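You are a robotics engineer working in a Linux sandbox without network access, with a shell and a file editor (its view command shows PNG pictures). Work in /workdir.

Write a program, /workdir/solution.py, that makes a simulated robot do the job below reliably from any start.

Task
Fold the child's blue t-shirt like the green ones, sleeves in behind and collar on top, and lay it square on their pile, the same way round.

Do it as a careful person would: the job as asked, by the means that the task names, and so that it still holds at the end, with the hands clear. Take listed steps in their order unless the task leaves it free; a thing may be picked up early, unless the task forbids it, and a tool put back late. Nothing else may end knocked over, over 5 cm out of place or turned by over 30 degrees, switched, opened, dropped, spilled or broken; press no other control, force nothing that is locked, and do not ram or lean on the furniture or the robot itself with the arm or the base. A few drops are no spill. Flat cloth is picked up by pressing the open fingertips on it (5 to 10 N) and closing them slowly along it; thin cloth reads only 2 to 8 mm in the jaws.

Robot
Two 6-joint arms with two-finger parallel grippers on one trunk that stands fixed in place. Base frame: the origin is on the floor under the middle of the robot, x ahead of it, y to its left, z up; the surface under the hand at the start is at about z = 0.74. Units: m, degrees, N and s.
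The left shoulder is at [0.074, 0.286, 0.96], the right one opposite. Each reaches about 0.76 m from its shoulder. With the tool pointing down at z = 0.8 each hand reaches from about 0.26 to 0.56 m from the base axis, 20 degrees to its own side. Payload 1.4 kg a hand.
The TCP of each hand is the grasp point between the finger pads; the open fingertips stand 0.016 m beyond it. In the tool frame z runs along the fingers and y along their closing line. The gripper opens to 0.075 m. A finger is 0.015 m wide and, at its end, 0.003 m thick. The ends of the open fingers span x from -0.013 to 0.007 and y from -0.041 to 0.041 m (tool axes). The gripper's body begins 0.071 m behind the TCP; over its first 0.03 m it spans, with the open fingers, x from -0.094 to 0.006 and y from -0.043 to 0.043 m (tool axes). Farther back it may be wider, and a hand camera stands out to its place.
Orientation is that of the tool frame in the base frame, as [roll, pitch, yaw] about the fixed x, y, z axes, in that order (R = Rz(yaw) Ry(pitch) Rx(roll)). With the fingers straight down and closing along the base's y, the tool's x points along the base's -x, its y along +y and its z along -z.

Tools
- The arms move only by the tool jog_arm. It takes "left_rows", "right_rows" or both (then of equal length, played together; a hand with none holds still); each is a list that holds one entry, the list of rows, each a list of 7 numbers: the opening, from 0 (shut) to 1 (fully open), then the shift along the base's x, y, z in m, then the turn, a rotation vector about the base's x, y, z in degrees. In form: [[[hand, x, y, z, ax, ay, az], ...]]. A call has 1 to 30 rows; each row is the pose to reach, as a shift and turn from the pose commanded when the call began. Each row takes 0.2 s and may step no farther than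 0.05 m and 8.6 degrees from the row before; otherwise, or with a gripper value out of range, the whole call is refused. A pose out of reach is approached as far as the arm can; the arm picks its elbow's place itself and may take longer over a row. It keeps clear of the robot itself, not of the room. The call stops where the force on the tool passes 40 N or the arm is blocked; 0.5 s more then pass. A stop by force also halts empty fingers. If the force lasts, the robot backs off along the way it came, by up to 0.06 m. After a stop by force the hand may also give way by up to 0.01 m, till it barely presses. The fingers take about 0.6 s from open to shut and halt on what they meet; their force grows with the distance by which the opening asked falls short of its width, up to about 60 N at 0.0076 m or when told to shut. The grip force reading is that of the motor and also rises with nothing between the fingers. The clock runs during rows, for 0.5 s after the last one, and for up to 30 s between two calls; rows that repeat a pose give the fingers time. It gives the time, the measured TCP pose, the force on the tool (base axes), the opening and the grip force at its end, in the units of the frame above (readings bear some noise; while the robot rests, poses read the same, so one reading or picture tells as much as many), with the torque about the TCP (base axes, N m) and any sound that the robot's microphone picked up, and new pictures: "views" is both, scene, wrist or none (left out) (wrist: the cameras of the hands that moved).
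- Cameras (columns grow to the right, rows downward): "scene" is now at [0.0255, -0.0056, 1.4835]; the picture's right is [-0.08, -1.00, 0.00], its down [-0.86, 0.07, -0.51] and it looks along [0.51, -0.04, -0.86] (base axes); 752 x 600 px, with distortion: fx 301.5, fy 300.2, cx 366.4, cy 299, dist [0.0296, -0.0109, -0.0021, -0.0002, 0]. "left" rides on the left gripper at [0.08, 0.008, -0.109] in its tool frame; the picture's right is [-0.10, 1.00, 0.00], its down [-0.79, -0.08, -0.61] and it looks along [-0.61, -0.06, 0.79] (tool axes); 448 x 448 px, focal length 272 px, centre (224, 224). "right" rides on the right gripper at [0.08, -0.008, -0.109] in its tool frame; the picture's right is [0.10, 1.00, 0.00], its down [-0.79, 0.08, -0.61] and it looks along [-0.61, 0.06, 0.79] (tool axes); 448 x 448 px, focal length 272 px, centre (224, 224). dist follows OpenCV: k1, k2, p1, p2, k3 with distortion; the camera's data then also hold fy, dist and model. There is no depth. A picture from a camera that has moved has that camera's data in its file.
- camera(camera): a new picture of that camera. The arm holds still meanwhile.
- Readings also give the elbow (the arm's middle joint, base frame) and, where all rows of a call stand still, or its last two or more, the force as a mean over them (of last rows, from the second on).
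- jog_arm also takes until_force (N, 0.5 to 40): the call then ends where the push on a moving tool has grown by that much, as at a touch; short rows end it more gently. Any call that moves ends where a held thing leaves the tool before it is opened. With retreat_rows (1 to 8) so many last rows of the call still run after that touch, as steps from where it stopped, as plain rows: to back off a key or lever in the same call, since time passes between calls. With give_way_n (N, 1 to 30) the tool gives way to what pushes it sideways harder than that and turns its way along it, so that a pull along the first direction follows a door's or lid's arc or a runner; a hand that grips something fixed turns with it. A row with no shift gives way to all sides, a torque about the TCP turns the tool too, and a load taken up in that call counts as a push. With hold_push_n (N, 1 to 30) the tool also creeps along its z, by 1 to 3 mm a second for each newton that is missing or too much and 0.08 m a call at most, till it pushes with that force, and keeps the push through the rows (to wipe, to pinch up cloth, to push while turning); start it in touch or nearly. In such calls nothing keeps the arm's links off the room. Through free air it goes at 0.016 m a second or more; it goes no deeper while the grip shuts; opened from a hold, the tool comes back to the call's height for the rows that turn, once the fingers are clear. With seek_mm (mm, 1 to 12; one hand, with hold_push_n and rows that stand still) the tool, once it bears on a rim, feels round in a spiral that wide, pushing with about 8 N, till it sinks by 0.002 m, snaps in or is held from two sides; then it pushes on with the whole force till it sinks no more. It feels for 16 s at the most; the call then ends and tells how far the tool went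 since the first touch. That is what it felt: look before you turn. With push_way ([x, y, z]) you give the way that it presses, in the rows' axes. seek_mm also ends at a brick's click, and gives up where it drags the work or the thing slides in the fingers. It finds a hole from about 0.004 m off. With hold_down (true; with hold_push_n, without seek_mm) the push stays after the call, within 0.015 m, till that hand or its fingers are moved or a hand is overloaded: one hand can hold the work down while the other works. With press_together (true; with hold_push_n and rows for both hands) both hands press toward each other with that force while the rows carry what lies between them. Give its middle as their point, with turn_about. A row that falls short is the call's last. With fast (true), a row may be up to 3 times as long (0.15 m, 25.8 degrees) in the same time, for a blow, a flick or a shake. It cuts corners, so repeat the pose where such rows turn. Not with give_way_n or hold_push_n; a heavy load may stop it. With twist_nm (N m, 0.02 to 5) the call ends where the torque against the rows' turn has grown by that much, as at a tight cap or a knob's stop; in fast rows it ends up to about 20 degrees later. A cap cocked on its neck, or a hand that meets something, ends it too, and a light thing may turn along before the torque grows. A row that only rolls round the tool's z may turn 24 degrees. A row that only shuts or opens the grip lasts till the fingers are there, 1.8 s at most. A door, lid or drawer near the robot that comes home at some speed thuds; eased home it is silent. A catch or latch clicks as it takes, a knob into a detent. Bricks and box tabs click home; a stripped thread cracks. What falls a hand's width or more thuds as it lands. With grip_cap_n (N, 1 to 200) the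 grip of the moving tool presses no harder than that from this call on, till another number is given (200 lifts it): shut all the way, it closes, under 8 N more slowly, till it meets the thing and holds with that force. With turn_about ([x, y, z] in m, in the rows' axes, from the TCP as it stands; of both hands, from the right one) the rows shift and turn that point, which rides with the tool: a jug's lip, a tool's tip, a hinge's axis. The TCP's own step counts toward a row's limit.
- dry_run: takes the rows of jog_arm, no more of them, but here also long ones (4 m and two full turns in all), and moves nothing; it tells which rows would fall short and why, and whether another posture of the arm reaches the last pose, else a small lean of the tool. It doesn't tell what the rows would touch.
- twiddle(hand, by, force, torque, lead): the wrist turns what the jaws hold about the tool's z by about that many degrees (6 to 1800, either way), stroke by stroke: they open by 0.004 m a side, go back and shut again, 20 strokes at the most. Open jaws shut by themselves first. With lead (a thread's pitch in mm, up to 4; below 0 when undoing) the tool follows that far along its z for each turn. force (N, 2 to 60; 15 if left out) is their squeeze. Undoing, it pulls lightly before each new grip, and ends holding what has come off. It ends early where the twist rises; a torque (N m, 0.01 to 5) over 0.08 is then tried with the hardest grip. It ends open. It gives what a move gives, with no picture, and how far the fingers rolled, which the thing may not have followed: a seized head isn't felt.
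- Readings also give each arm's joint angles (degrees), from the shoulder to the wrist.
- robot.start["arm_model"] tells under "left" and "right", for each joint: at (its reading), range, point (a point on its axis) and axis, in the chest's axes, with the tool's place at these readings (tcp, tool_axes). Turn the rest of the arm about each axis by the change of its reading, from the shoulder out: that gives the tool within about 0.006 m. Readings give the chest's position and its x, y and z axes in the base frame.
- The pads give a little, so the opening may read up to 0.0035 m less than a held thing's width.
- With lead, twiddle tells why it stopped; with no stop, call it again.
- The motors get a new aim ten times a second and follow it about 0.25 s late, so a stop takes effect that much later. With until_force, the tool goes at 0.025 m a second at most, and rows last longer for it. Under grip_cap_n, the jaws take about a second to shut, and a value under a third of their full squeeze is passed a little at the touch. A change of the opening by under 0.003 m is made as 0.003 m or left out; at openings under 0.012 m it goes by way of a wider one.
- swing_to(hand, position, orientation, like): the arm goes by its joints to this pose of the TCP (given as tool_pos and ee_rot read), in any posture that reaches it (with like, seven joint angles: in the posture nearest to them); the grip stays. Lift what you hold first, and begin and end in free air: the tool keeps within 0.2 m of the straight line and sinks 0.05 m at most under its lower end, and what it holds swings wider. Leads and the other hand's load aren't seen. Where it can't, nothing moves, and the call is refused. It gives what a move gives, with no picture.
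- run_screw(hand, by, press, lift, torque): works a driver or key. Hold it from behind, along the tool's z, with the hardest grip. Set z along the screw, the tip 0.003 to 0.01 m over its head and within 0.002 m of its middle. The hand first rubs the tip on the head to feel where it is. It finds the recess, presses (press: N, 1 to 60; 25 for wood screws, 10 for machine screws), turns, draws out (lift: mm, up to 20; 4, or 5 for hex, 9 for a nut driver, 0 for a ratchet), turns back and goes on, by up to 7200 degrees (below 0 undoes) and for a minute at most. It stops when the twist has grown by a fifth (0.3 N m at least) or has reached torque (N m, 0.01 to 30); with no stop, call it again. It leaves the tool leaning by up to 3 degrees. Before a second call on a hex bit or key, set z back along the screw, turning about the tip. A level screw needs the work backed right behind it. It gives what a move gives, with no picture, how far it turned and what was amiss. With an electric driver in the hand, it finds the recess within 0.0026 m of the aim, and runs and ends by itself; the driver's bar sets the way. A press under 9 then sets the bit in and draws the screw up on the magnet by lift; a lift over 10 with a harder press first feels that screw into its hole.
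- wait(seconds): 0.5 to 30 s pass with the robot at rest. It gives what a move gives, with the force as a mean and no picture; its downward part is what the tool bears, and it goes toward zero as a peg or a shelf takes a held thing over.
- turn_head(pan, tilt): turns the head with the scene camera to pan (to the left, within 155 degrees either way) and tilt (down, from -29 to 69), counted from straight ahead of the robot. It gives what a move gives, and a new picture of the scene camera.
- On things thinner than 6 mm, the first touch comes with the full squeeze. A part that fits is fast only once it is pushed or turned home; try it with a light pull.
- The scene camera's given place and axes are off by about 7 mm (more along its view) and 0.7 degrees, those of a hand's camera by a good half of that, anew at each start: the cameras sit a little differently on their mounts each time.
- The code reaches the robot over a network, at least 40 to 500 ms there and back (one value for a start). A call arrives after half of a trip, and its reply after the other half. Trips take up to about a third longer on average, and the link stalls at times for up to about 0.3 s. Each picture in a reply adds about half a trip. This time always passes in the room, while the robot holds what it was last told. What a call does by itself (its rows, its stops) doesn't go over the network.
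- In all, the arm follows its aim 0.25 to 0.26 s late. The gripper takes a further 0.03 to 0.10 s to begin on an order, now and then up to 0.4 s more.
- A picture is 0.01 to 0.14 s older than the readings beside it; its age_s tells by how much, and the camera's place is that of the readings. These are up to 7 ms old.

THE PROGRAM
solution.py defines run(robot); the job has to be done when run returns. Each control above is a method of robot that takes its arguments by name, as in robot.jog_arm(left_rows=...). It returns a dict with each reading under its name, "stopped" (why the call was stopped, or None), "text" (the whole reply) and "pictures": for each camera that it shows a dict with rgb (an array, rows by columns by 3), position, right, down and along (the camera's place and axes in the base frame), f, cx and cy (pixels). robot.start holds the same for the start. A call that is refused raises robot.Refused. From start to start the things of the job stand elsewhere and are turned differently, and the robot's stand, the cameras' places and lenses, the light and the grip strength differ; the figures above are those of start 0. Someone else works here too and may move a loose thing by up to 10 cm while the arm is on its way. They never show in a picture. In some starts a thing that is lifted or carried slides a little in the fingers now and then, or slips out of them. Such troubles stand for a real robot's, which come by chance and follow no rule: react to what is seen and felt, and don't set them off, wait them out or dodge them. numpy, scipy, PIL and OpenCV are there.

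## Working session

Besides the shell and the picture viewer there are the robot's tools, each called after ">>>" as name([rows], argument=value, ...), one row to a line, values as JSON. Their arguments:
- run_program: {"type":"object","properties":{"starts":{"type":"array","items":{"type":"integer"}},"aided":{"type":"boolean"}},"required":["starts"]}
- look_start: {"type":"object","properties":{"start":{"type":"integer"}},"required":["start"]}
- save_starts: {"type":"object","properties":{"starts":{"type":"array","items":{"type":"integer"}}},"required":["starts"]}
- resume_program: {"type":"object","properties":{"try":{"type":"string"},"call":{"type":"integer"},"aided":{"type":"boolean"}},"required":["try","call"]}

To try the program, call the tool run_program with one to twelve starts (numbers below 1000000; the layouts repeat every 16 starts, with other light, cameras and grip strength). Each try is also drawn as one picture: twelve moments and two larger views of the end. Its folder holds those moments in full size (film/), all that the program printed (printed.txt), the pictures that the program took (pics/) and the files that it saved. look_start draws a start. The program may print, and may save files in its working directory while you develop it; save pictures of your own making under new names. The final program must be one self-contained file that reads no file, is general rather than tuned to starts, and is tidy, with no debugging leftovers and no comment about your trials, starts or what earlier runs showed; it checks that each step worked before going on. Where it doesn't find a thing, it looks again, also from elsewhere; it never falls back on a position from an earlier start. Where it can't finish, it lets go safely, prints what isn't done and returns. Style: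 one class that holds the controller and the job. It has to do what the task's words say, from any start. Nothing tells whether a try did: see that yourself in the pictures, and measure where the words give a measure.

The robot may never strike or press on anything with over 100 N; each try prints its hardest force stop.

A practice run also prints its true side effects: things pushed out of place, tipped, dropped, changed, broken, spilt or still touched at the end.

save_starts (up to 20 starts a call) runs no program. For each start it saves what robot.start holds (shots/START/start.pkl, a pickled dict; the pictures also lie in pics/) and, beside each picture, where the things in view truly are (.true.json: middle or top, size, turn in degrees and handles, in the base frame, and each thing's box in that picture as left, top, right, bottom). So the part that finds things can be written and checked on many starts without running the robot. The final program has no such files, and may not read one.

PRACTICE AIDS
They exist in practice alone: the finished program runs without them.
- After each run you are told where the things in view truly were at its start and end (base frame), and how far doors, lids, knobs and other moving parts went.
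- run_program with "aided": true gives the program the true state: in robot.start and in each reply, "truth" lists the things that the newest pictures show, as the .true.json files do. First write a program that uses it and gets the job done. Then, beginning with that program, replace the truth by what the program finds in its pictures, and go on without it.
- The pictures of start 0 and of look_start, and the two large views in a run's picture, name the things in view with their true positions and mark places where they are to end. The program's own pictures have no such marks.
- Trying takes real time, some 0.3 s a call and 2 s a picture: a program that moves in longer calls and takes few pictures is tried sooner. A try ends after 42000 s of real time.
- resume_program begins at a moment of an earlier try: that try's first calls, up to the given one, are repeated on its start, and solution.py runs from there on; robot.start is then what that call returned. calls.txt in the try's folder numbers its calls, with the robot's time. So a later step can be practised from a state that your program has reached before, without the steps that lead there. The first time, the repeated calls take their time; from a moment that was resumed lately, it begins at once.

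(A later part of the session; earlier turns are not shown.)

View /workdir/tmp/r.png

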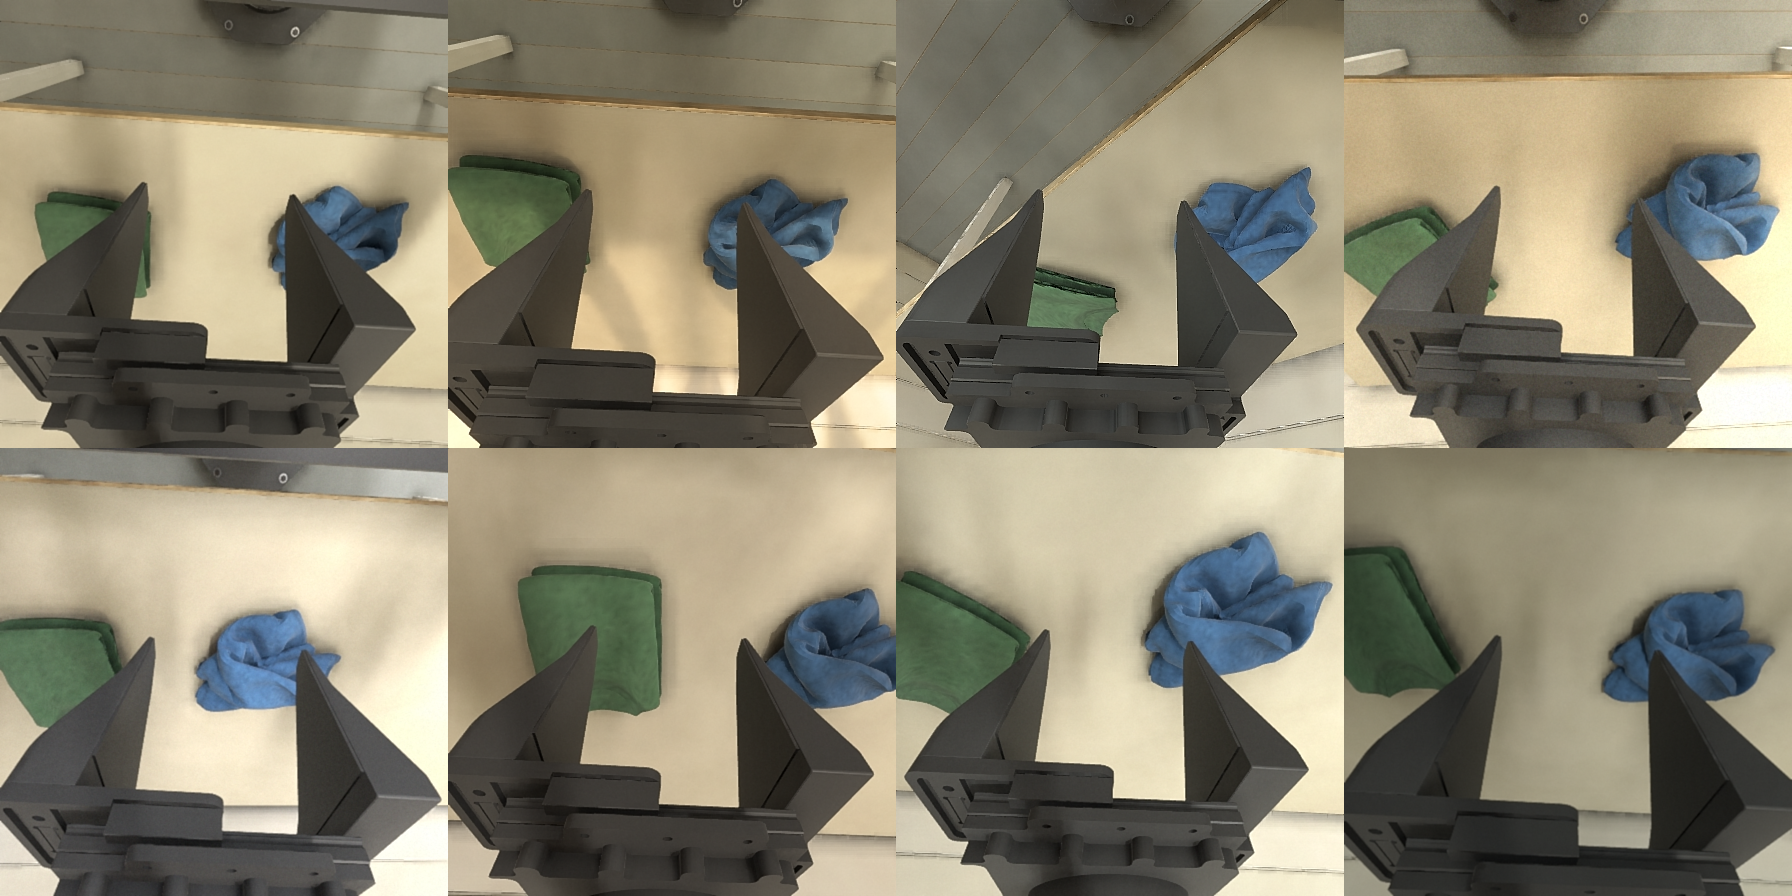

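```bash
cd /workdir; mkdir -p dev; cat > dev/kin.py <<'E'
import numpy as np, pickle
from scipy.spatial.transform import Rotation as Rot
d=pickle.load(open('/workdir/shots/0/start.pkl','rb'))
class Arm:
    def __init__(s,m,chest=(0,0,0.96)):
        idx=[0,1,3,4,5,6]
        s.at=np.radians(m['at'])[idx]; s.ax=np.array(m['axis'])[idx]; s.pt=np.array(m['point'])[idx]+chest
        s.rg=np.radians(m['range'])[idx]; s.tcp=np.array(m['tcp'])+chest; s.R=np.array(m['tool_axes']).T
    def fk(s,q,full=False):
        R=np.eye(3);t=np.zeros(3);A=[];P=[]
        for a,p,dq in zip(s.ax,s.pt,q-s.at):
            A.append(R@a);P.append(R@p+t)
            r=Rot.from_rotvec(a*dq).as_matrix()
            t=t+R@(p-r@p);R=R@r
        if full: return R@s.tcp+t,R@s.R,np.array(A),np.array(P)
        return R@s.tcp+t,R@s.R
    def ik(s,p,R,q=None,n=60):
        q=s.at.copy() if q is None else q.copy()
        for i in range(n):
            pp,RR,A,P=s.fk(q,True)
            e=np.r_[p-pp,0.2*Rot.from_matrix(R@RR.T).as_rotvec()]
            if np.linalg.norm(e)<1e-4: break
            J=np.r_[np.cross(A,pp-P).T,0.2*A.T]
            dq=np.linalg.solve(J.T@J+1e-4*np.eye(6),J.T@e)
            dq*=min(1,0.4/np.abs(dq).max())
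            q=np.clip(q+dq,s.rg[:,0],s.rg[:,1])
        return q,np.linalg.norm(e)
L=Arm(d['arm_model']['left']);Rr=Arm(d['arm_model']['right'])
if __name__=='__main__':
    np.set_printoptions(precision=4,suppress=True)
    for a in (L,Rr):
        p,R,A,P=a.fk(np.radians([0,0,90,90,90,0]),True);print(p,R,A,P,sep='\n')
    D=np.diag([-1.,1,-1])
    for pitch in (0,20,40,60,90,110):
        print('pitch',pitch)
        for z in (0.75,0.85,0.95,1.05,1.15,1.25,1.35,1.45):
            ok=[r for r in np.arange(0.06,0.8,0.02) if Rr.ik(np.array([0.06+r,-0.3,z]),Rot.from_euler('y',-pitch,degrees=True).as_matrix()@D)[1]<1e-3]
            print('  z',z,(round(min(ok),2),round(max(ok),2)) if ok else None)
E
python3 dev/kin.py; python3 -c "import mujoco; print(mujoco.__version__)"
```

```text
[0.281  0.3    1.0437]
[[-1.     -0.      0.    ]
 [-0.      1.      0.0001]
 [-0.0001  0.0001 -1.    ]]
[[ 0.      0.     -1.    ]
 [-0.0001  1.      0.    ]
 [-0.0001  1.     -0.    ]
 [-0.0001  1.      0.    ]
 [ 1.      0.0001  0.    ]
 [-0.     -0.0001  1.    ]]
[[0.06   0.3    0.9191]
 [0.0799 0.3    0.96  ]
 [0.08   0.2999 1.224 ]
 [0.325  0.3    1.284 ]
 [0.3645 0.3    1.21  ]
 [0.325  0.3    1.1747]]
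[ 0.281  -0.3     1.0437]
[[-1.     -0.0001  0.0001]
 [-0.0001  1.     -0.    ]
 [-0.0001 -0.     -1.    ]]
[[ 0.      0.      1.    ]
 [-0.      1.      0.    ]
 [-0.      1.      0.    ]
 [-0.      1.     -0.    ]
 [-1.     -0.     -0.0001]
 [ 0.0001 -0.     -1.    ]]
[[ 0.06   -0.3     0.9191]
 [ 0.08   -0.3     0.96  ]
 [ 0.08   -0.3     1.224 ]
 [ 0.325  -0.3     1.284 ]
 [ 0.3645 -0.3     1.21  ]
 [ 0.325  -0.2999  1.1747]]
pitch 0
  z 0.75 (np.float64(0.06), np.float64(0.48))
  z 0.85 (np.float64(0.06), np.float64(0.46))
  z 0.95 (np.float64(0.06), np.float64(0.4))
  z 1.05 None
  z 1.15 None
  z 1.25 None
  z 1.35 None
  z 1.45 None
pitch 20
  z 0.75 (np.float64(0.14), np.float64(0.56))
  z 0.85 (np.float64(0.06), np.float64(0.56))
  z 0.95 (np.float64(0.06), np.float64(0.52))
  z 1.05 (np.float64(0.1), np.float64(0.44))
  z 1.15 None
  z 1.25 None
  z 1.35 None
  z 1.45 None
pitch 40
  z 0.75 (np.float64(0.24), np.float64(0.64))
  z 0.85 (np.float64(0.12), np.float64(0.64))
  z 0.95 (np.float64(0.06), np.float64(0.6))
  z 1.05 (np.float64(0.06), np.float64(0.56))
  z 1.15 (np.float64(0.14), np.float64(0.46))
  z 1.25 None
  z 1.35 None
  z 1.45 None
pitch 60
  z 0.75 (np.float64(0.34), np.float64(0.72))
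  z 0.85 (np.float64(0.28), np.float64(0.72))
  z 0.95 (np.float64(0.16), np.float64(0.7))
  z 1.05 (np.float64(0.06), np.float64(0.66))
  z 1.15 (np.float64(0.06), np.float64(0.58))
  z 1.25 (np.float64(0.14), np.float64(0.46))
  z 1.35 None
  z 1.45 None
pitch 90
  z 0.75 (np.float64(0.6), np.float64(0.74))
  z 0.85 (np.float64(0.54), np.float64(0.76))
  z 0.95 (np.float64(0.34), np.float64(0.76))
  z 1.05 (np.float64(0.22), np.float64(0.76))
  z 1.15 (np.float64(0.12), np.float64(0.72))
  z 1.25 (np.float64(0.06), np.float64(0.64))
  z 1.35 (np.float64(0.06), np.float64(0.54))
  z 1.45 None
pitch 110
  z 0.75 (np.float64(0.68), np.float64(0.7))
  z 0.85 (np.float64(0.68), np.float64(0.74))
  z 0.95 (np.float64(0.64), np.float64(0.76))
  z 1.05 (np.float64(0.48), np.float64(0.76))
  z 1.15 (np.float64(0.22), np.float64(0.74))
  z 1.25 (np.float64(0.08), np.float64(0.7))
  z 1.35 (np.float64(0.06), np.float64(0.64))
  z 1.45 (np.float64(0.06), np.float64(0.5))
3.10.0
```

```bash
cd /workdir; cat > dev/base.py <<'E'
import time, pickle
import numpy as np, cv2
from scipy.spatial.transform import Rotation as Rot, Slerp
np.set_printoptions(precision=3,suppress=True,linewidth=160)
DOWN=np.diag([-1.,1,-1])
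BASE={'left':np.array([0.06,0.3]),'right':np.array([0.06,-0.3])}
def rot(ax,a): return Rot.from_euler(ax,a,degrees=True).as_matrix()
def ori(head=0,lean=0,roll=0):
    return rot('z',head)@rot('y',-lean)@rot('z',roll)@DOWN
def az(h,p):
    d=np.array(p[:2])-BASE[h]; return np.degrees(np.arctan2(d[1],d[0]))
class B:
    def __init__(s,robot):
        s.r=robot; s.last=robot.start; s.open={h:min(1,max(0,robot.start[h+'_gripper_width']/0.075)) for h in BASE}
        for h in BASE:
            if s.open[h]<0.15: s.open[h]=0
        s.n=0; s.t0=time.time()
    def pos(s,h): return np.array(s.last[h+'_tool_pos'])
    def R(s,h): return rot('xyz',s.last[h+'_ee_rot'])
    def note(s,tag,rep):
        if 'left_tool_pos' in rep: s.last=rep
        o=f"{tag} t={s.last['t']:.1f} wall={time.time()-s.t0:.0f} stop={rep.get('stopped')}"
        for h in BASE: o+=f" | {h[0]} {s.pos(h)} F{np.round(s.last[h+'_force'],0)} w{s.last[h+'_gripper_width']*1000:.1f}"
        print(o,flush=True)
        return rep
    def path(s,tag,speed=0.045,hold=0,turn=8.0,**kw):
        ways={h:kw.pop(h) for h in BASE if h in kw}
        cur={h:(s.pos(h),s.R(h)) for h in ways}
        seq={h:[] for h in ways}
        for i in range(len(next(iter(ways.values())))):
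            n=1
            for h in ways:
                p,R=ways[h][i]
                n=max(n,int(np.ceil(np.linalg.norm(np.array(p)-cur[h][0])/speed)),int(np.ceil(np.degrees(Rot.from_matrix(R@cur[h][1].T).magnitude())/turn)))
            for h in ways:
                p,R=ways[h][i];p=np.array(p);p0,R0=cur[h];w=Rot.from_matrix(R@R0.T).as_rotvec()
                for k in range(1,n+1): seq[h].append((p0+(p-p0)*k/n,Rot.from_rotvec(w*k/n).as_matrix()@R0))
                cur[h]=(p,R)
        for h in ways: seq[h]+=[seq[h][-1]]*hold
        N=len(seq[h]); ref={h:(s.pos(h),s.R(h)) for h in ways}
        for a in range(0,N,30):
            args={}
            for h in ways:
                args[h+'_rows']=[[[s.open[h],*map(float,p-ref[h][0]),*map(float,Rot.from_matrix(R@ref[h][1].T).as_rotvec(degrees=True))] for p,R in seq[h][a:a+30]]]
                ref[h]=seq[h][a:a+30][-1]
            rep=s.note(tag,s.r.jog_arm(**args,**kw))
            if rep['stopped']: break
        return rep
    def rows(s,tag,**kw):
        a={h+'_rows':[[list(map(float,r)) for r in kw.pop(h)]] for h in BASE if h in kw}
        for h in BASE:
            if h+'_rows' in a: s.open[h]=a[h+'_rows'][0][-1][0]
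        return s.note(tag,s.r.jog_arm(**a,**kw))
    def pic(s,cam,tag=''):
        rep=s.r.camera(camera=cam); s.n+=1
        pickle.dump(rep,open(f'p{s.n:02d}_{cam}{tag}.pkl','wb'))
        if 'truth' in rep:
            tr=rep['truth']; tr=tr['things'] if isinstance(tr,dict) else tr
            for t in tr:
                if 'blue' in t['name']: print('   truth',{k:v for k,v in t.items() if k not in('box','name')})
        return rep
E
cat > dev/e1.py <<'E'
def run(robot):
    b=B(robot)
    print(robot.start.get('truth'))
    b.path('park',left=[([0.2,0.55,1.0],ori(60,10))],right=[([0.2,-0.55,1.0],ori(-60,10))])
    r=b.note('head',robot.turn_head(pan=0,tilt=60)); print(r['text']); print(r.keys())
    r=b.pic('scene'); print(r['text']); print(r.keys())
    b.path('pile',right=[([0.52,-0.37,0.90],ori(0,-15))]); b.pic('right')
    b.path('pile',right=[([0.58,-0.37,0.84],ori(0,15))]); b.pic('right')
    b.path('park',right=[([0.45,-0.37,0.95],ori(0,10)),([0.2,-0.55,1.0],ori(-60,10))])
    p=np.array([0.45,-0.02,0.9]); a=az('left',p)
    b.path('over',left=[(p,ori(a,20))]); b.pic('left')
    b.path('down',left=[([0.45,-0.02,0.775],ori(a,20))]); b.pic('left')
    r=b.rows('shut',left=[[0,0,0,0,0,0,0]]); print(r['text'])
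    b.path('lift',left=[([0.45,0,0.95],ori(a,30)),([0.48,0,1.25],ori(a,90))]); b.pic('scene')
    b.pic('right')
    b.note('wait',robot.wait(seconds=2))
    b.pic('scene')
E
cat dev/base.py dev/e1.py > solution.py
```

```text
(no output)
```

>>> run_program(starts=[9], aided=true)

```text
start 9: the program ran to its end; ended at 28 s after 18 calls; force stops 0; side effects: guest tee is still touched; picture: runs/003_start9/film.png
truly, at the start (base frame, m): blue t-shirt middle [0.454, -0.022, 0.766], its own corners (two of the hem, then the upper outer ends) [[0.472, -0.027, 0.741], [0.432, 0.027, 0.741], [0.407, 0.06, 0.745], [0.527, -0.089, 0.741]], the middle of its top edge [0.442, 0.092, 0.741], 24% lying open; folded green t-shirt middle [0.462, -0.37, 0.771], turned -86.0 degrees; folded green t-shirt middle [0.462, -0.365, 0.75], turned -89.0 degrees
truly, at the end (base frame, m): blue t-shirt middle [0.49, -0.024, 1.208], its own corners (two of the hem, then the upper outer ends) [[0.518, -0.096, 1.09], [0.518, -0.026, 1.143], [0.478, 0.001, 1.137], [0.558, -0.057, 1.239]], the middle of its top edge [0.522, 0.015, 1.119], 11% lying open; folded green t-shirt middle [0.462, -0.37, 0.771], turned -86.0 degrees; folded green t-shirt middle [0.462, -0.365, 0.75], turned -89.0 degrees
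-0.023, 0.759], 'corners': [[0.392, -0.103, 0.761], [0.569, -0.1, 0.742], [0.477, 0.091, 0.748], [0.34, 0.001, 0.745]], 'top_z': 0.8, 'own_corners': [[0.473, -0.025, 0.741], [0.432, 0.027, 0.741], [0.407, 0.06, 0.746], [0.528, -0.089, 0.741]], 'lies_open': 0.25, 'neck': [0.442, 0.092, 0.742]}
shut t=20.6 wall=69 stop=None | l [ 0.454 -0.023  0.78 ] F[ 6. -6.  1.] w11.5 | r [ 0.194 -0.549  0.997] F[ 1.  0. -1.] w75.0
t: 20.6
left_tool_pos: [0.4543, -0.0234, 0.7804]
left_ee_rot: [-180.0, 20.8, 140.8]
left_force: [6.2, -6.3, 0.7]
left_mean force: [0.2, 0.14, 1.19]
left_ft_torque: [0.12, 0.02, 0.03]
left_gripper_width: 0.0115
left_finger_force: 51.6
left_joint angles: [39.4, 53.6, 0.0, 72.5, 33.1, 90.1, 0.2]
left_elbow: [0.2399, 0.1519, 1.117]
right_tool_pos: [0.1936, -0.5489, 0.9972]
right_ee_rot: [179.7, 9.4, 120.9]
right_force: [0.9, 0.5, -0.8]
right_mean force: [0.21, -0.21, -0.67]
right_ft_torque: [-0.05, 0.01, 0.05]
right_gripper_width: 0.075
right_finger_force: 0.1
right_joint angles: [-61.8, 3.3, 0.0, 96.4, 71.0, 89.3, -2.6]
right_elbow: [0.0771, -0.331, 1.224]
left joints allow a turn about the tool's z of: [120.0, -120.0]
chest position: [-0.0001, 0.0002, 0.96]
chest axes: [[1.0, 0.0, 0.0], [0.0, 1.0, 0.0], [0.0, 0.0, 1.0]]
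head pan, tilt: [0.1, 60.0]
lift t=23.7 wall=124 stop=None | l [0.477 0.003 1.233] F[-4.  1. -5.] w11.3 | r [ 0.194 -0.549  0.997] F[-0. -0. -1.] w75.0
   truth {'centre': [0.49, -0.024, 1.208], 'corners': [[0.443, -0.078, 1.107], [0.577, -0.07, 1.256], [0.528, 0.029, 1.168], [0.449, 0.021, 1.214]], 'top_z': 1.296, 'own_corners': [[0.52, -0.085, 1.088], [0.517, -0.026, 1.143], [0.477, 0.0, 1.137], [0.558, -0.056, 1.238]], 'lies_open': 0.1, 'neck': [0.521, 0.012, 1.119]}
   truth {'centre': [0.49, -0.024, 1.208], 'corners': [[0.501, -0.108, 1.089], [0.576, -0.072, 1.257], [0.487, 0.047, 1.175], [0.427, -0.03, 1.186]], 'top_z': 1.296, 'own_corners': [[0.51, -0.102, 1.09], [0.518, -0.026, 1.143], [0.478, 0.001, 1.137], [0.558, -0.057, 1.239]], 'lies_open': 0.11, 'neck': [0.522, 0.016, 1.119]}
wait t=27.2 wall=178 stop=None | l [0.476 0.002 1.233] F[-0. -1. -2.] w11.3 | r [ 0.194 -0.549  0.997] F[ 0. -1. -0.] w75.0
   truth {'centre': [0.49, -0.024, 1.208], 'corners': [[0.44, -0.078, 1.107], [0.576, -0.071, 1.257], [0.528, 0.03, 1.168], [0.449, 0.021, 1.215]], 'top_z': 1.296, 'own_corners': [[0.518, -0.098, 1.09], [0.518, -0.026, 1.143], [0.478, 0.001, 1.137], [0.558, -0.057, 1.239]], 'lies_open': 0.11, 'neck': [0.522, 0.015, 1.119]}
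```

```bash
cd /workdir; ls -R runs/003_start9 | head -70; cut -c1-220 runs/003_start9/printed.txt | grep -E 'wall|dict_keys'; cat runs/003_start9/calls.txt | cut -c1-150
```

```text
runs/003_start9:
calls.txt
film
film.png
p01_scene.pkl
p02_right.pkl
p03_right.pkl
p04_left.pkl
p05_left.pkl
p06_scene.pkl
p07_right.pkl
p08_scene.pkl
pics
printed.txt
solution.py

runs/003_start9/film:
00_0s.png
01_4s.png
02_4s.png
03_5s.png
04_12s.png
05_18s.png
06_18s.png
07_24s.png
08_24s.png
09_27s.png
10_27s.png
11_28s.png

runs/003_start9/pics:
000_left.json
000_left.png
000_right.json
000_right.png
000_scene.json
000_scene.png
002_scene.json
002_scene.png
003_scene.json
003_scene.png
005_right.json
005_right.png
007_right.json
007_right.png
011_left.json
011_left.png
014_left.json
014_left.png
018_scene.json
018_scene.png
019_right.json
019_right.png
021_scene.json
021_scene.png
park t=3.1 wall=3 stop=None | l [0.2   0.549 0.999] F[-2. -6. -5.] w75.0 | r [ 0.2   -0.55   0.998] F[-2.  3. -2.] w75.0
head t=4.4 wall=5 stop=None | l [0.2   0.549 0.999] F[-1. -2. -1.] w75.0 | r [ 0.2   -0.551  0.998] F[-0.  2. -1.] w75.0
dict_keys(['stopped', 'text', 't', 'left_tool_pos', 'left_ee_rot', 'left_force', 'left_ft_torque', 'left_gripper_width', 'left_finger_force', 'left_joint angles', 'left_elbow', 'right_tool_pos', 'right_ee_rot', 'right_fo
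dict_keys(['stopped', 'text', 'taken', 'truth', 'pictures'])
pile t=7.0 wall=8 stop=None | l [0.2   0.549 0.999] F[-2. -1. -1.] w75.0 | r [ 0.457 -0.434  0.922] F[-8.  2. -4.] w75.0
pile t=8.9 wall=10 stop=None | l [0.2   0.549 0.999] F[ 0. -2. -1.] w75.0 | r [ 0.55  -0.36   0.849] F[-10.   0.  -1.] w75.0
park t=12.3 wall=14 stop=None | l [0.2   0.549 0.999] F[-0. -2. -2.] w75.0 | r [ 0.194 -0.549  0.997] F[-1.  4. -4.] w75.0
over t=15.9 wall=17 stop=None | l [ 0.451 -0.018  0.902] F[-9.  7. -4.] w75.0 | r [ 0.194 -0.549  0.997] F[ 1. -0. -1.] w75.0
down t=17.7 wall=22 stop=None | l [ 0.453 -0.024  0.781] F[-4.  4.  2.] w75.0 | r [ 0.194 -0.549  0.997] F[-0. -0.  0.] w75.0
shut t=20.6 wall=69 stop=None | l [ 0.454 -0.023  0.78 ] F[ 6. -6.  1.] w11.5 | r [ 0.194 -0.549  0.997] F[ 1.  0. -1.] w75.0
lift t=23.7 wall=124 stop=None | l [0.477 0.003 1.233] F[-4.  1. -5.] w11.3 | r [ 0.194 -0.549  0.997] F[-0. -0. -1.] w75.0
wait t=27.2 wall=178 stop=None | l [0.476 0.002 1.233] F[-0. -1. -2.] w11.3 | r [ 0.194 -0.549  0.997] F[ 0. -1. -0.] w75.0
1 3.1 s jog_arm
2 4.4 s turn_head
3 4.8 s camera
4 7.0 s jog_arm
5 7.2 s camera
6 8.9 s jog_arm
7 9.1 s camera
8 12.3 s jog_arm
9 15.9 s jog_arm
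10 16.3 s camera
11 17.7 s jog_arm
12 17.9 s camera
13 20.6 s jog_arm
14 23.7 s jog_arm
15 24.0 s camera
16 24.4 s camera
17 27.2 s wait
18 27.4 s camera
```

View /workdir/runs/003_start9/film.png

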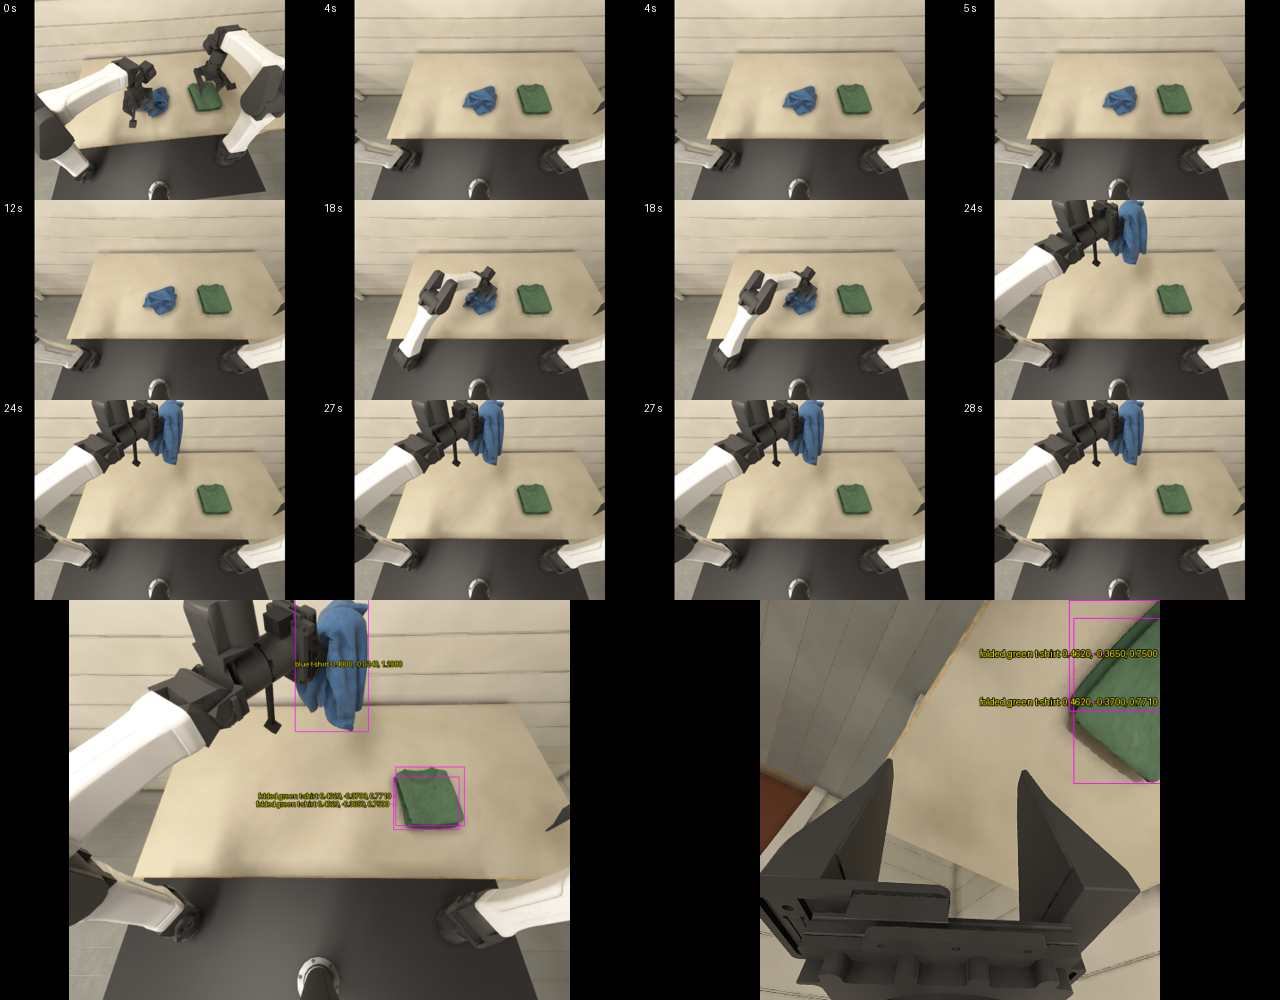

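```bash
cd /workdir; python3 -c "
from PIL import Image
d='runs/003_start9/pics/'
W=Image.new('RGB',(3*600,2*600))
for i,n in enumerate(['005_right','007_right','011_left','014_left']):
    W.paste(Image.open(d+n+'.png').resize((600,600),Image.BICUBIC),((i%3)*600,(i//3)*600))
W.paste(Image.open(d+'003_scene.png').crop((300,200,620,400)).resize((960,600),Image.BICUBIC),(600,600))
W.save('tmp/r.png')
"; head -c 1500 runs/003_start9/printed.txt | tail -c 300; grep -A6 'dict_keys' runs/003_start9/printed.txt | cut -c1-600 | head -12
```

```text
.1999, -0.5507, 0.9982]
right_ee_rot: [-179.9, 10.0, 120.2]
right_force: [-0.3, 1.5, -1.1]
right_ft_torque: [0.0, 0.03, 0.03]
right_gripper_width: 0.075
right_finger_force: 0.0
right_joint angles: [-60.8, 3.7, 0.0, 95.7, 70.6, 89.9, -1.0]
right_elbow: [0.0778, -0.3321, 1.2231]
chest position: [-0.00dict_keys(['stopped', 'text', 't', 'left_tool_pos', 'left_ee_rot', 'left_force', 'left_ft_torque', 'left_gripper_width', 'left_finger_force', 'left_joint angles', 'left_elbow', 'right_tool_pos', 'right_ee_rot', 'right_force', 'right_ft_torque', 'right_gripper_width', 'right_finger_force', 'right_joint angles', 'right_elbow', 'chest position', 'chest axes', 'head pan, tilt', 'truth', 'pictures'])
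   truth {'centre': [0.454, -0.022, 0.766], 'corners': [[0.4, -0.107, 0.771], [0.562, -0.103, 0.747], [0.476, 0.09, 0.748], [0.339, 0.001, 0.745]], 'top_z': 0.813, 'own_corners': [[0.472, -0.027, 0.741], [0.432, 0.027, 0.741], [0.407, 0.06, 0.745], [0.527, -0.089, 0.741]], 'lies_open': 0.24, 'neck': [0.442, 0.092, 0.741]}
taken
dict_keys(['stopped', 'text', 'taken', 'truth', 'pictures'])
pile t=7.0 wall=8 stop=None | l [0.2   0.549 0.999] F[-2. -1. -1.] w75.0 | r [ 0.457 -0.434  0.922] F[-8.  2. -4.] w75.0
   truth {'centre': [0.454, -0.022, 0.766], 'corners': [[0.4, -0.107, 0.771], [0.562, -0.103, 0.747], [0.476, 0.09, 0.748], [0.339, 0.001, 0.745]], 'top_z': 0.813, 'own_corners': [[0.472, -0.027, 0.741], [0.432, 0.027, 0.741], [0.407, 0.06, 0.745], [0.527, -0.089, 0.741]], 'lies_open': 0.24, 'neck': [0.442, 0.092, 0.741]}
pile t=8.9 wall=10 stop=None | l [0.2   0.549 0.999] F[ 0. -2. -1.] w75.0 | r [ 0.55  -0.36   0.849] F[-10.   0.  -1.] w75.0
   truth {'centre': [0.454, -0.022, 0.766], 'corners': [[0.4, -0.107, 0.771], [0.562, -0.103, 0.747], [0.476, 0.09, 0.748], [0.339, 0.001, 0.745]], 'top_z': 0.813, 'own_corners': [[0.472, -0.027, 0.741], [0.432, 0.027, 0.741], [0.407, 0.06, 0.745], [0.527, -0.089, 0.741]], 'lies_open': 0.24, 'neck': [0.442, 0.092, 0.741]}
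park t=12.3 wall=14 stop=None | l [0.2   0.549 0.999] F[-0. -2. -2.] w75.0 | r [ 0.194 -0.549  0.997] F[-1.  4. -4.] w75.0
over t=15.9 wall=17 stop=None | l [ 0.451 -0.018  0.902] F[-9.  7. -4.] w75.0 | r [ 0.194 -0.549  0.997] F[ 1. -0. -1.] w75.0
```

View /workdir/tmp/r.png

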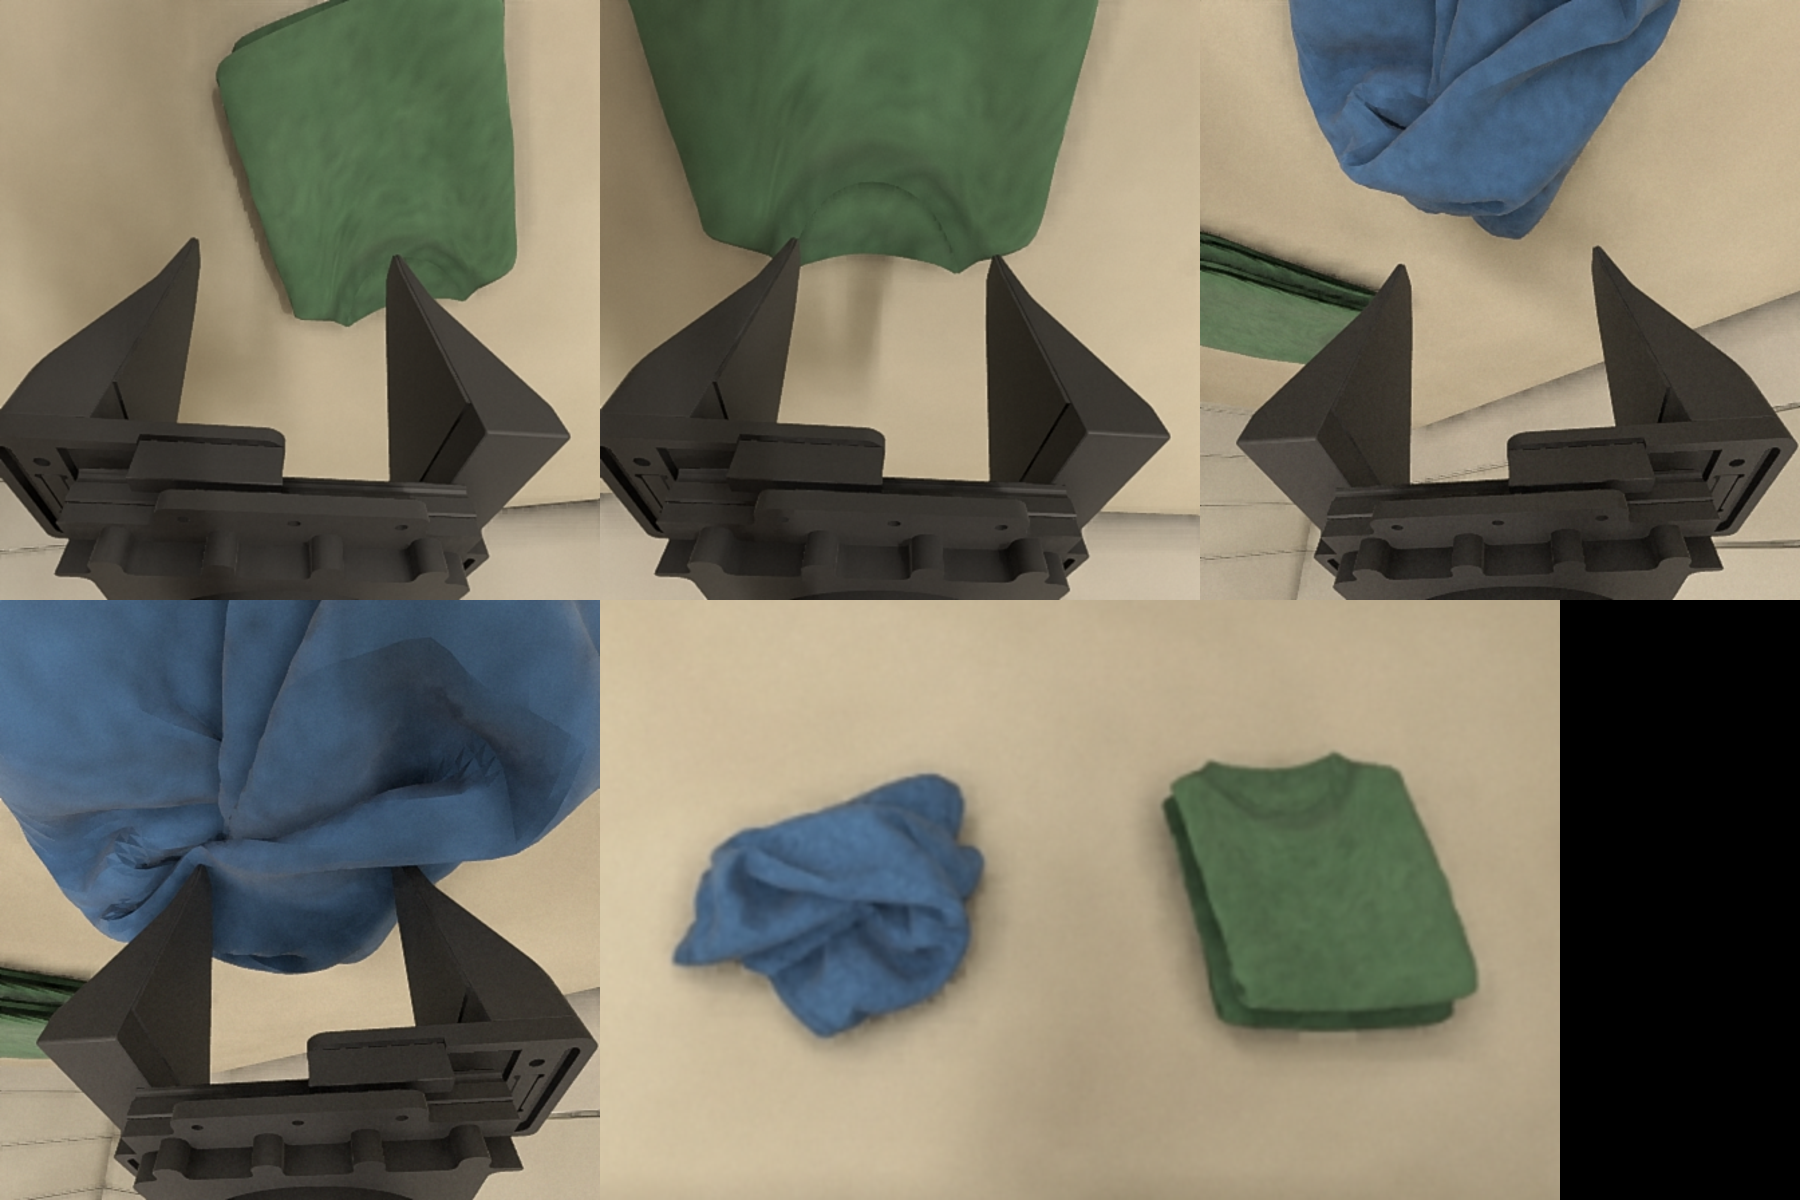

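```bash
cd /workdir; cat > dev/e2.py <<'E'
def run(robot):
    b=B(robot)
    b.path('park',left=[([0.2,0.55,1.0],ori(60,10))],right=[([0.2,-0.55,1.0],ori(-60,10))])
    r=robot.turn_head(pan=0,tilt=60)
    pickle.dump(r,open('survey.pkl','wb'))
E
sed -i "s/print('   truth',.*/print('   truth',t['own_corners'],t['neck'],t['lies_open'],t['top_z'])/" dev/base.py
cat dev/base.py dev/e2.py > solution.py
```

```text
(no output)
```

>>> run_program(starts=[1,2,3,5,12,13], aided=true)

```text
start 1: the program ran to its end; ended at 5 s after 2 calls; force stops 0; side effects: none; picture: runs/004_start1/film.png
truly, at the start (base frame, m): blue t-shirt middle [0.412, -0.279, 0.766], its own corners (two of the hem, then the upper outer ends) [[0.421, -0.296, 0.741], [0.435, -0.23, 0.741], [0.443, -0.189, 0.745], [0.412, -0.378, 0.741]], the middle of its top edge [0.49, -0.194, 0.741], 24% lying open; folded green t-shirt middle [0.137, -0.625, 0.771], turned -134.0 degrees; folded green t-shirt middle [0.138, -0.622, 0.75], turned -137.0 degrees
truly, at the end (base frame, m): blue t-shirt middle [0.412, -0.279, 0.766], its own corners (two of the hem, then the upper outer ends) [[0.421, -0.296, 0.741], [0.435, -0.23, 0.741], [0.443, -0.189, 0.745], [0.412, -0.378, 0.741]], the middle of its top edge [0.49, -0.194, 0.741], 24% lying open; folded green t-shirt middle [0.137, -0.625, 0.771], turned -134.0 degrees; folded green t-shirt middle [0.138, -0.622, 0.75], turned -137.0 degrees
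park t=3.2 wall=3 stop=None | l [0.2   0.549 0.999] F[-1. -6. -4.] w75.0 | r [ 0.2   -0.548  1.   ] F[-0.  0. -1.] w75.0

start 2: the program ran to its end; ended at 5 s after 2 calls; force stops 0; side effects: none; picture: runs/004_start2/film.png
truly, at the start (base frame, m): blue t-shirt middle [0.554, -0.13, 0.766], its own corners (two of the hem, then the upper outer ends) [[0.568, -0.143, 0.741], [0.559, -0.077, 0.741], [0.553, -0.035, 0.745], [0.586, -0.224, 0.741]], the middle of its top edge [0.599, -0.024, 0.741], 24% lying open; folded green t-shirt middle [0.497, -0.482, 0.771], turned -81.0 degrees; folded green t-shirt middle [0.497, -0.474, 0.75], turned -84.0 degrees
truly, at the end (base frame, m): blue t-shirt middle [0.554, -0.13, 0.766], its own corners (two of the hem, then the upper outer ends) [[0.568, -0.143, 0.741], [0.559, -0.077, 0.741], [0.553, -0.035, 0.745], [0.586, -0.224, 0.741]], the middle of its top edge [0.599, -0.024, 0.741], 24% lying open; folded green t-shirt middle [0.497, -0.482, 0.771], turned -81.0 degrees; folded green t-shirt middle [0.497, -0.474, 0.75], turned -84.0 degrees
park t=3.0 wall=3 stop=None | l [0.196 0.546 1.   ] F[-2. -5. -4.] w75.0 | r [ 0.2  -0.55  1.  ] F[ 2. -4.  2.] w75.0

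start 3: the program ran to its end; ended at 5 s after 2 calls; force stops 0; side effects: none; picture: runs/004_start3/film.png
truly, at the start (base frame, m): blue t-shirt middle [0.488, 0.094, 0.766], its own corners (two of the hem, then the upper outer ends) [[0.507, 0.095, 0.741], [0.452, 0.134, 0.741], [0.418, 0.158, 0.745], [0.579, 0.054, 0.741]], the middle of its top edge [0.441, 0.199, 0.741], 24% lying open; folded green t-shirt middle [0.537, -0.32, 0.771], turned -96.0 degrees; folded green t-shirt middle [0.536, -0.322, 0.75], turned -98.0 degrees
truly, at the end (base frame, m): blue t-shirt middle [0.488, 0.094, 0.766], its own corners (two of the hem, then the upper outer ends) [[0.507, 0.095, 0.741], [0.452, 0.134, 0.741], [0.418, 0.158, 0.745], [0.579, 0.054, 0.741]], the middle of its top edge [0.441, 0.199, 0.741], 24% lying open
park t=2.9 wall=3 stop=None | l [0.199 0.549 1.   ] F[-0. -2. -2.] w75.0 | r [ 0.198 -0.548  1.001] F[-3.  5. -4.] w75.0

start 5: the program ran to its end; ended at 5 s after 2 calls; force stops 0; side effects: none; picture: runs/004_start5/film.png
truly, at the start (base frame, m): blue t-shirt middle [0.461, 0.237, 0.766], its own corners (two of the hem, then the upper outer ends) [[0.477, 0.247, 0.741], [0.411, 0.257, 0.741], [0.369, 0.263, 0.745], [0.56, 0.242, 0.741]], the middle of its top edge [0.372, 0.31, 0.741], 24% lying open
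truly, at the end (base frame, m): blue t-shirt middle [0.461, 0.237, 0.766], its own corners (two of the hem, then the upper outer ends) [[0.477, 0.247, 0.741], [0.411, 0.257, 0.741], [0.369, 0.263, 0.745], [0.56, 0.242, 0.741]], the middle of its top edge [0.372, 0.31, 0.741], 24% lying open
park t=3.2 wall=3 stop=None | l [0.199 0.549 0.999] F[-2. -1. -2.] w75.0 | r [ 0.199 -0.548  0.999] F[-2.  5. -4.] w75.0

start 12: the program ran to its end; ended at 5 s after 2 calls; force stops 0; side effects: none; picture: runs/004_start12/film.png
truly, at the start (base frame, m): blue t-shirt middle [0.433, -0.046, 0.766], its own corners (two of the hem, then the upper outer ends) [[0.452, -0.049, 0.741], [0.407, 0.0, 0.741], [0.378, 0.031, 0.745], [0.513, -0.105, 0.741]], the middle of its top edge [0.409, 0.066, 0.741], 24% lying open; folded green t-shirt middle [0.536, -0.441, 0.771], turned -117.0 degrees; folded green t-shirt middle [0.534, -0.432, 0.75], turned -120.0 degrees
truly, at the end (base frame, m): blue t-shirt middle [0.433, -0.046, 0.766], its own corners (two of the hem, then the upper outer ends) [[0.452, -0.049, 0.741], [0.407, 0.0, 0.741], [0.378, 0.031, 0.745], [0.513, -0.105, 0.741]], the middle of its top edge [0.409, 0.066, 0.741], 24% lying open; folded green t-shirt middle [0.536, -0.441, 0.771], turned -117.0 degrees; folded green t-shirt middle [0.534, -0.432, 0.75], turned -120.0 degrees
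park t=3.0 wall=2 stop=None | l [0.196 0.551 1.002] F[-1. -5. -4.] w75.0 | r [ 0.2   -0.546  1.002] F[ 2. -1.  2.] w75.0

start 13: the program ran to its end; ended at 5 s after 2 calls; force stops 0; side effects: none; picture: runs/004_start13/film.png
truly, at the start (base frame, m): blue t-shirt middle [0.436, 0.221, 0.766], its own corners (two of the hem, then the upper outer ends) [[0.451, 0.21, 0.741], [0.434, 0.275, 0.741], [0.423, 0.316, 0.745], [0.478, 0.132, 0.741]], the middle of its top edge [0.468, 0.332, 0.741], 24% lying open; folded green t-shirt middle [0.538, -0.224, 0.771], turned -66.0 degrees; folded green t-shirt middle [0.535, -0.222, 0.75], turned -69.0 degrees
truly, at the end (base frame, m): blue t-shirt middle [0.436, 0.221, 0.766], its own corners (two of the hem, then the upper outer ends) [[0.451, 0.21, 0.741], [0.434, 0.275, 0.741], [0.423, 0.316, 0.745], [0.478, 0.132, 0.741]], the middle of its top edge [0.468, 0.332, 0.741], 24% lying open
park t=3.2 wall=3 stop=None | l [0.2   0.549 1.   ] F[-2. -5. -3.] w75.0 | r [ 0.2   -0.549  0.999] F[-2.  5. -3.] w75.0
```

```bash
cd /workdir; ls -l --time-style=full-iso runs/*/survey.pkl
```

```text
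-rw-r--r-- 1 agent agent 1356687 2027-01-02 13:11:22.489268341 +0000 runs/004_start1/survey.pkl
-rw-r--r-- 1 agent agent 1356693 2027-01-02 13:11:19.156982287 +0000 runs/004_start12/survey.pkl
-rw-r--r-- 1 agent agent 1356396 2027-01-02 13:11:21.054647195 +0000 runs/004_start13/survey.pkl
-rw-r--r-- 1 agent agent 1356685 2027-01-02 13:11:20.970114914 +0000 runs/004_start2/survey.pkl
-rw-r--r-- 1 agent agent 1356399 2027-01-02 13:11:20.667799048 +0000 runs/004_start3/survey.pkl
-rw-r--r-- 1 agent agent 1356395 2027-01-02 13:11:21.501664804 +0000 runs/004_start5/survey.pkl
```

```bash
cd /workdir; cat > dev/viz.py <<'E'
import numpy as np, cv2, pickle, json
def project(cam,P):
    d=np.asarray(P,float)-cam['position']
    z=d@np.array(cam['along']); x=d@np.array(cam['right'])/z; y=d@np.array(cam['down'])/z
    if 'dist' in cam:
        k1,k2,p1,p2,k3=cam['dist']; r2=np.minimum(x*x+y*y,4); g=1+k1*r2+k2*r2**2+k3*r2**3
        x,y=x*g+2*p1*x*y+p2*(r2+2*x*x),y*g+p1*(r2+2*y*y)+2*p2*x*y
    return np.stack([cam['cx']+cam['f']*x,cam['cy']+cam.get('fy',cam['f'])*y],-1)
def top(cam,z=0.742,res=0.002,xr=(-0.1,1.0),yr=(-0.9,0.8)):
    X,Y=np.meshgrid(np.arange(xr[1],xr[0],-res),np.arange(yr[1],yr[0],-res),indexing='ij')
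    uv=project(cam,np.stack([X,Y,np.full_like(X,z)],-1)).astype(np.float32)
    return cv2.remap(np.ascontiguousarray(cam['rgb']),uv[...,0],uv[...,1],cv2.INTER_CUBIC), (lambda p:(int(round((yr[1]-p[1])/res)),int(round((xr[1]-p[0])/res))))
def load(png):
    c=json.load(open(png[:-4]+'.json')); c['rgb']=cv2.imread(png)[...,::-1]; return c
def sheet(ims,n,path):
    h=max(i.shape[0] for i in ims); w=max(i.shape[1] for i in ims)
    W=np.zeros((h*((len(ims)+n-1)//n),w*n,3),np.uint8)
    for k,i in enumerate(ims): W[k//n*h:k//n*h+i.shape[0],k%n*w:k%n*w+i.shape[1]]=i
    cv2.imwrite(path,W[...,::-1])
E
cat > tmp/a.py <<'E'
import sys; sys.path.insert(0,'dev')
from viz import *
ims=[]
for s in [1,2,3,5,12,13]:
    r=pickle.load(open(f'runs/004_start{s}/survey.pkl','rb'))
    im,px=top(r['pictures']['scene'],res=0.003)
    for y in(.3,-.3):
        for rr in (.48,.62): cv2.circle(im,px((.06,y)),int(rr/.003),(255,0,0),1)
    for x in np.arange(0,1,.1):
        for y in np.arange(-.8,.8,.1): cv2.circle(im,px((x,y)),1,(0,0,0),-1)
    cv2.circle(im,px((0,0)),4,(255,0,0),-1);cv2.putText(im,str(s),(5,20),0,.7,(255,0,0),2)
    ims.append(im)
sheet(ims,3,'tmp/r.png')
E
python3 tmp/a.py
```

```text
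(no output)
```

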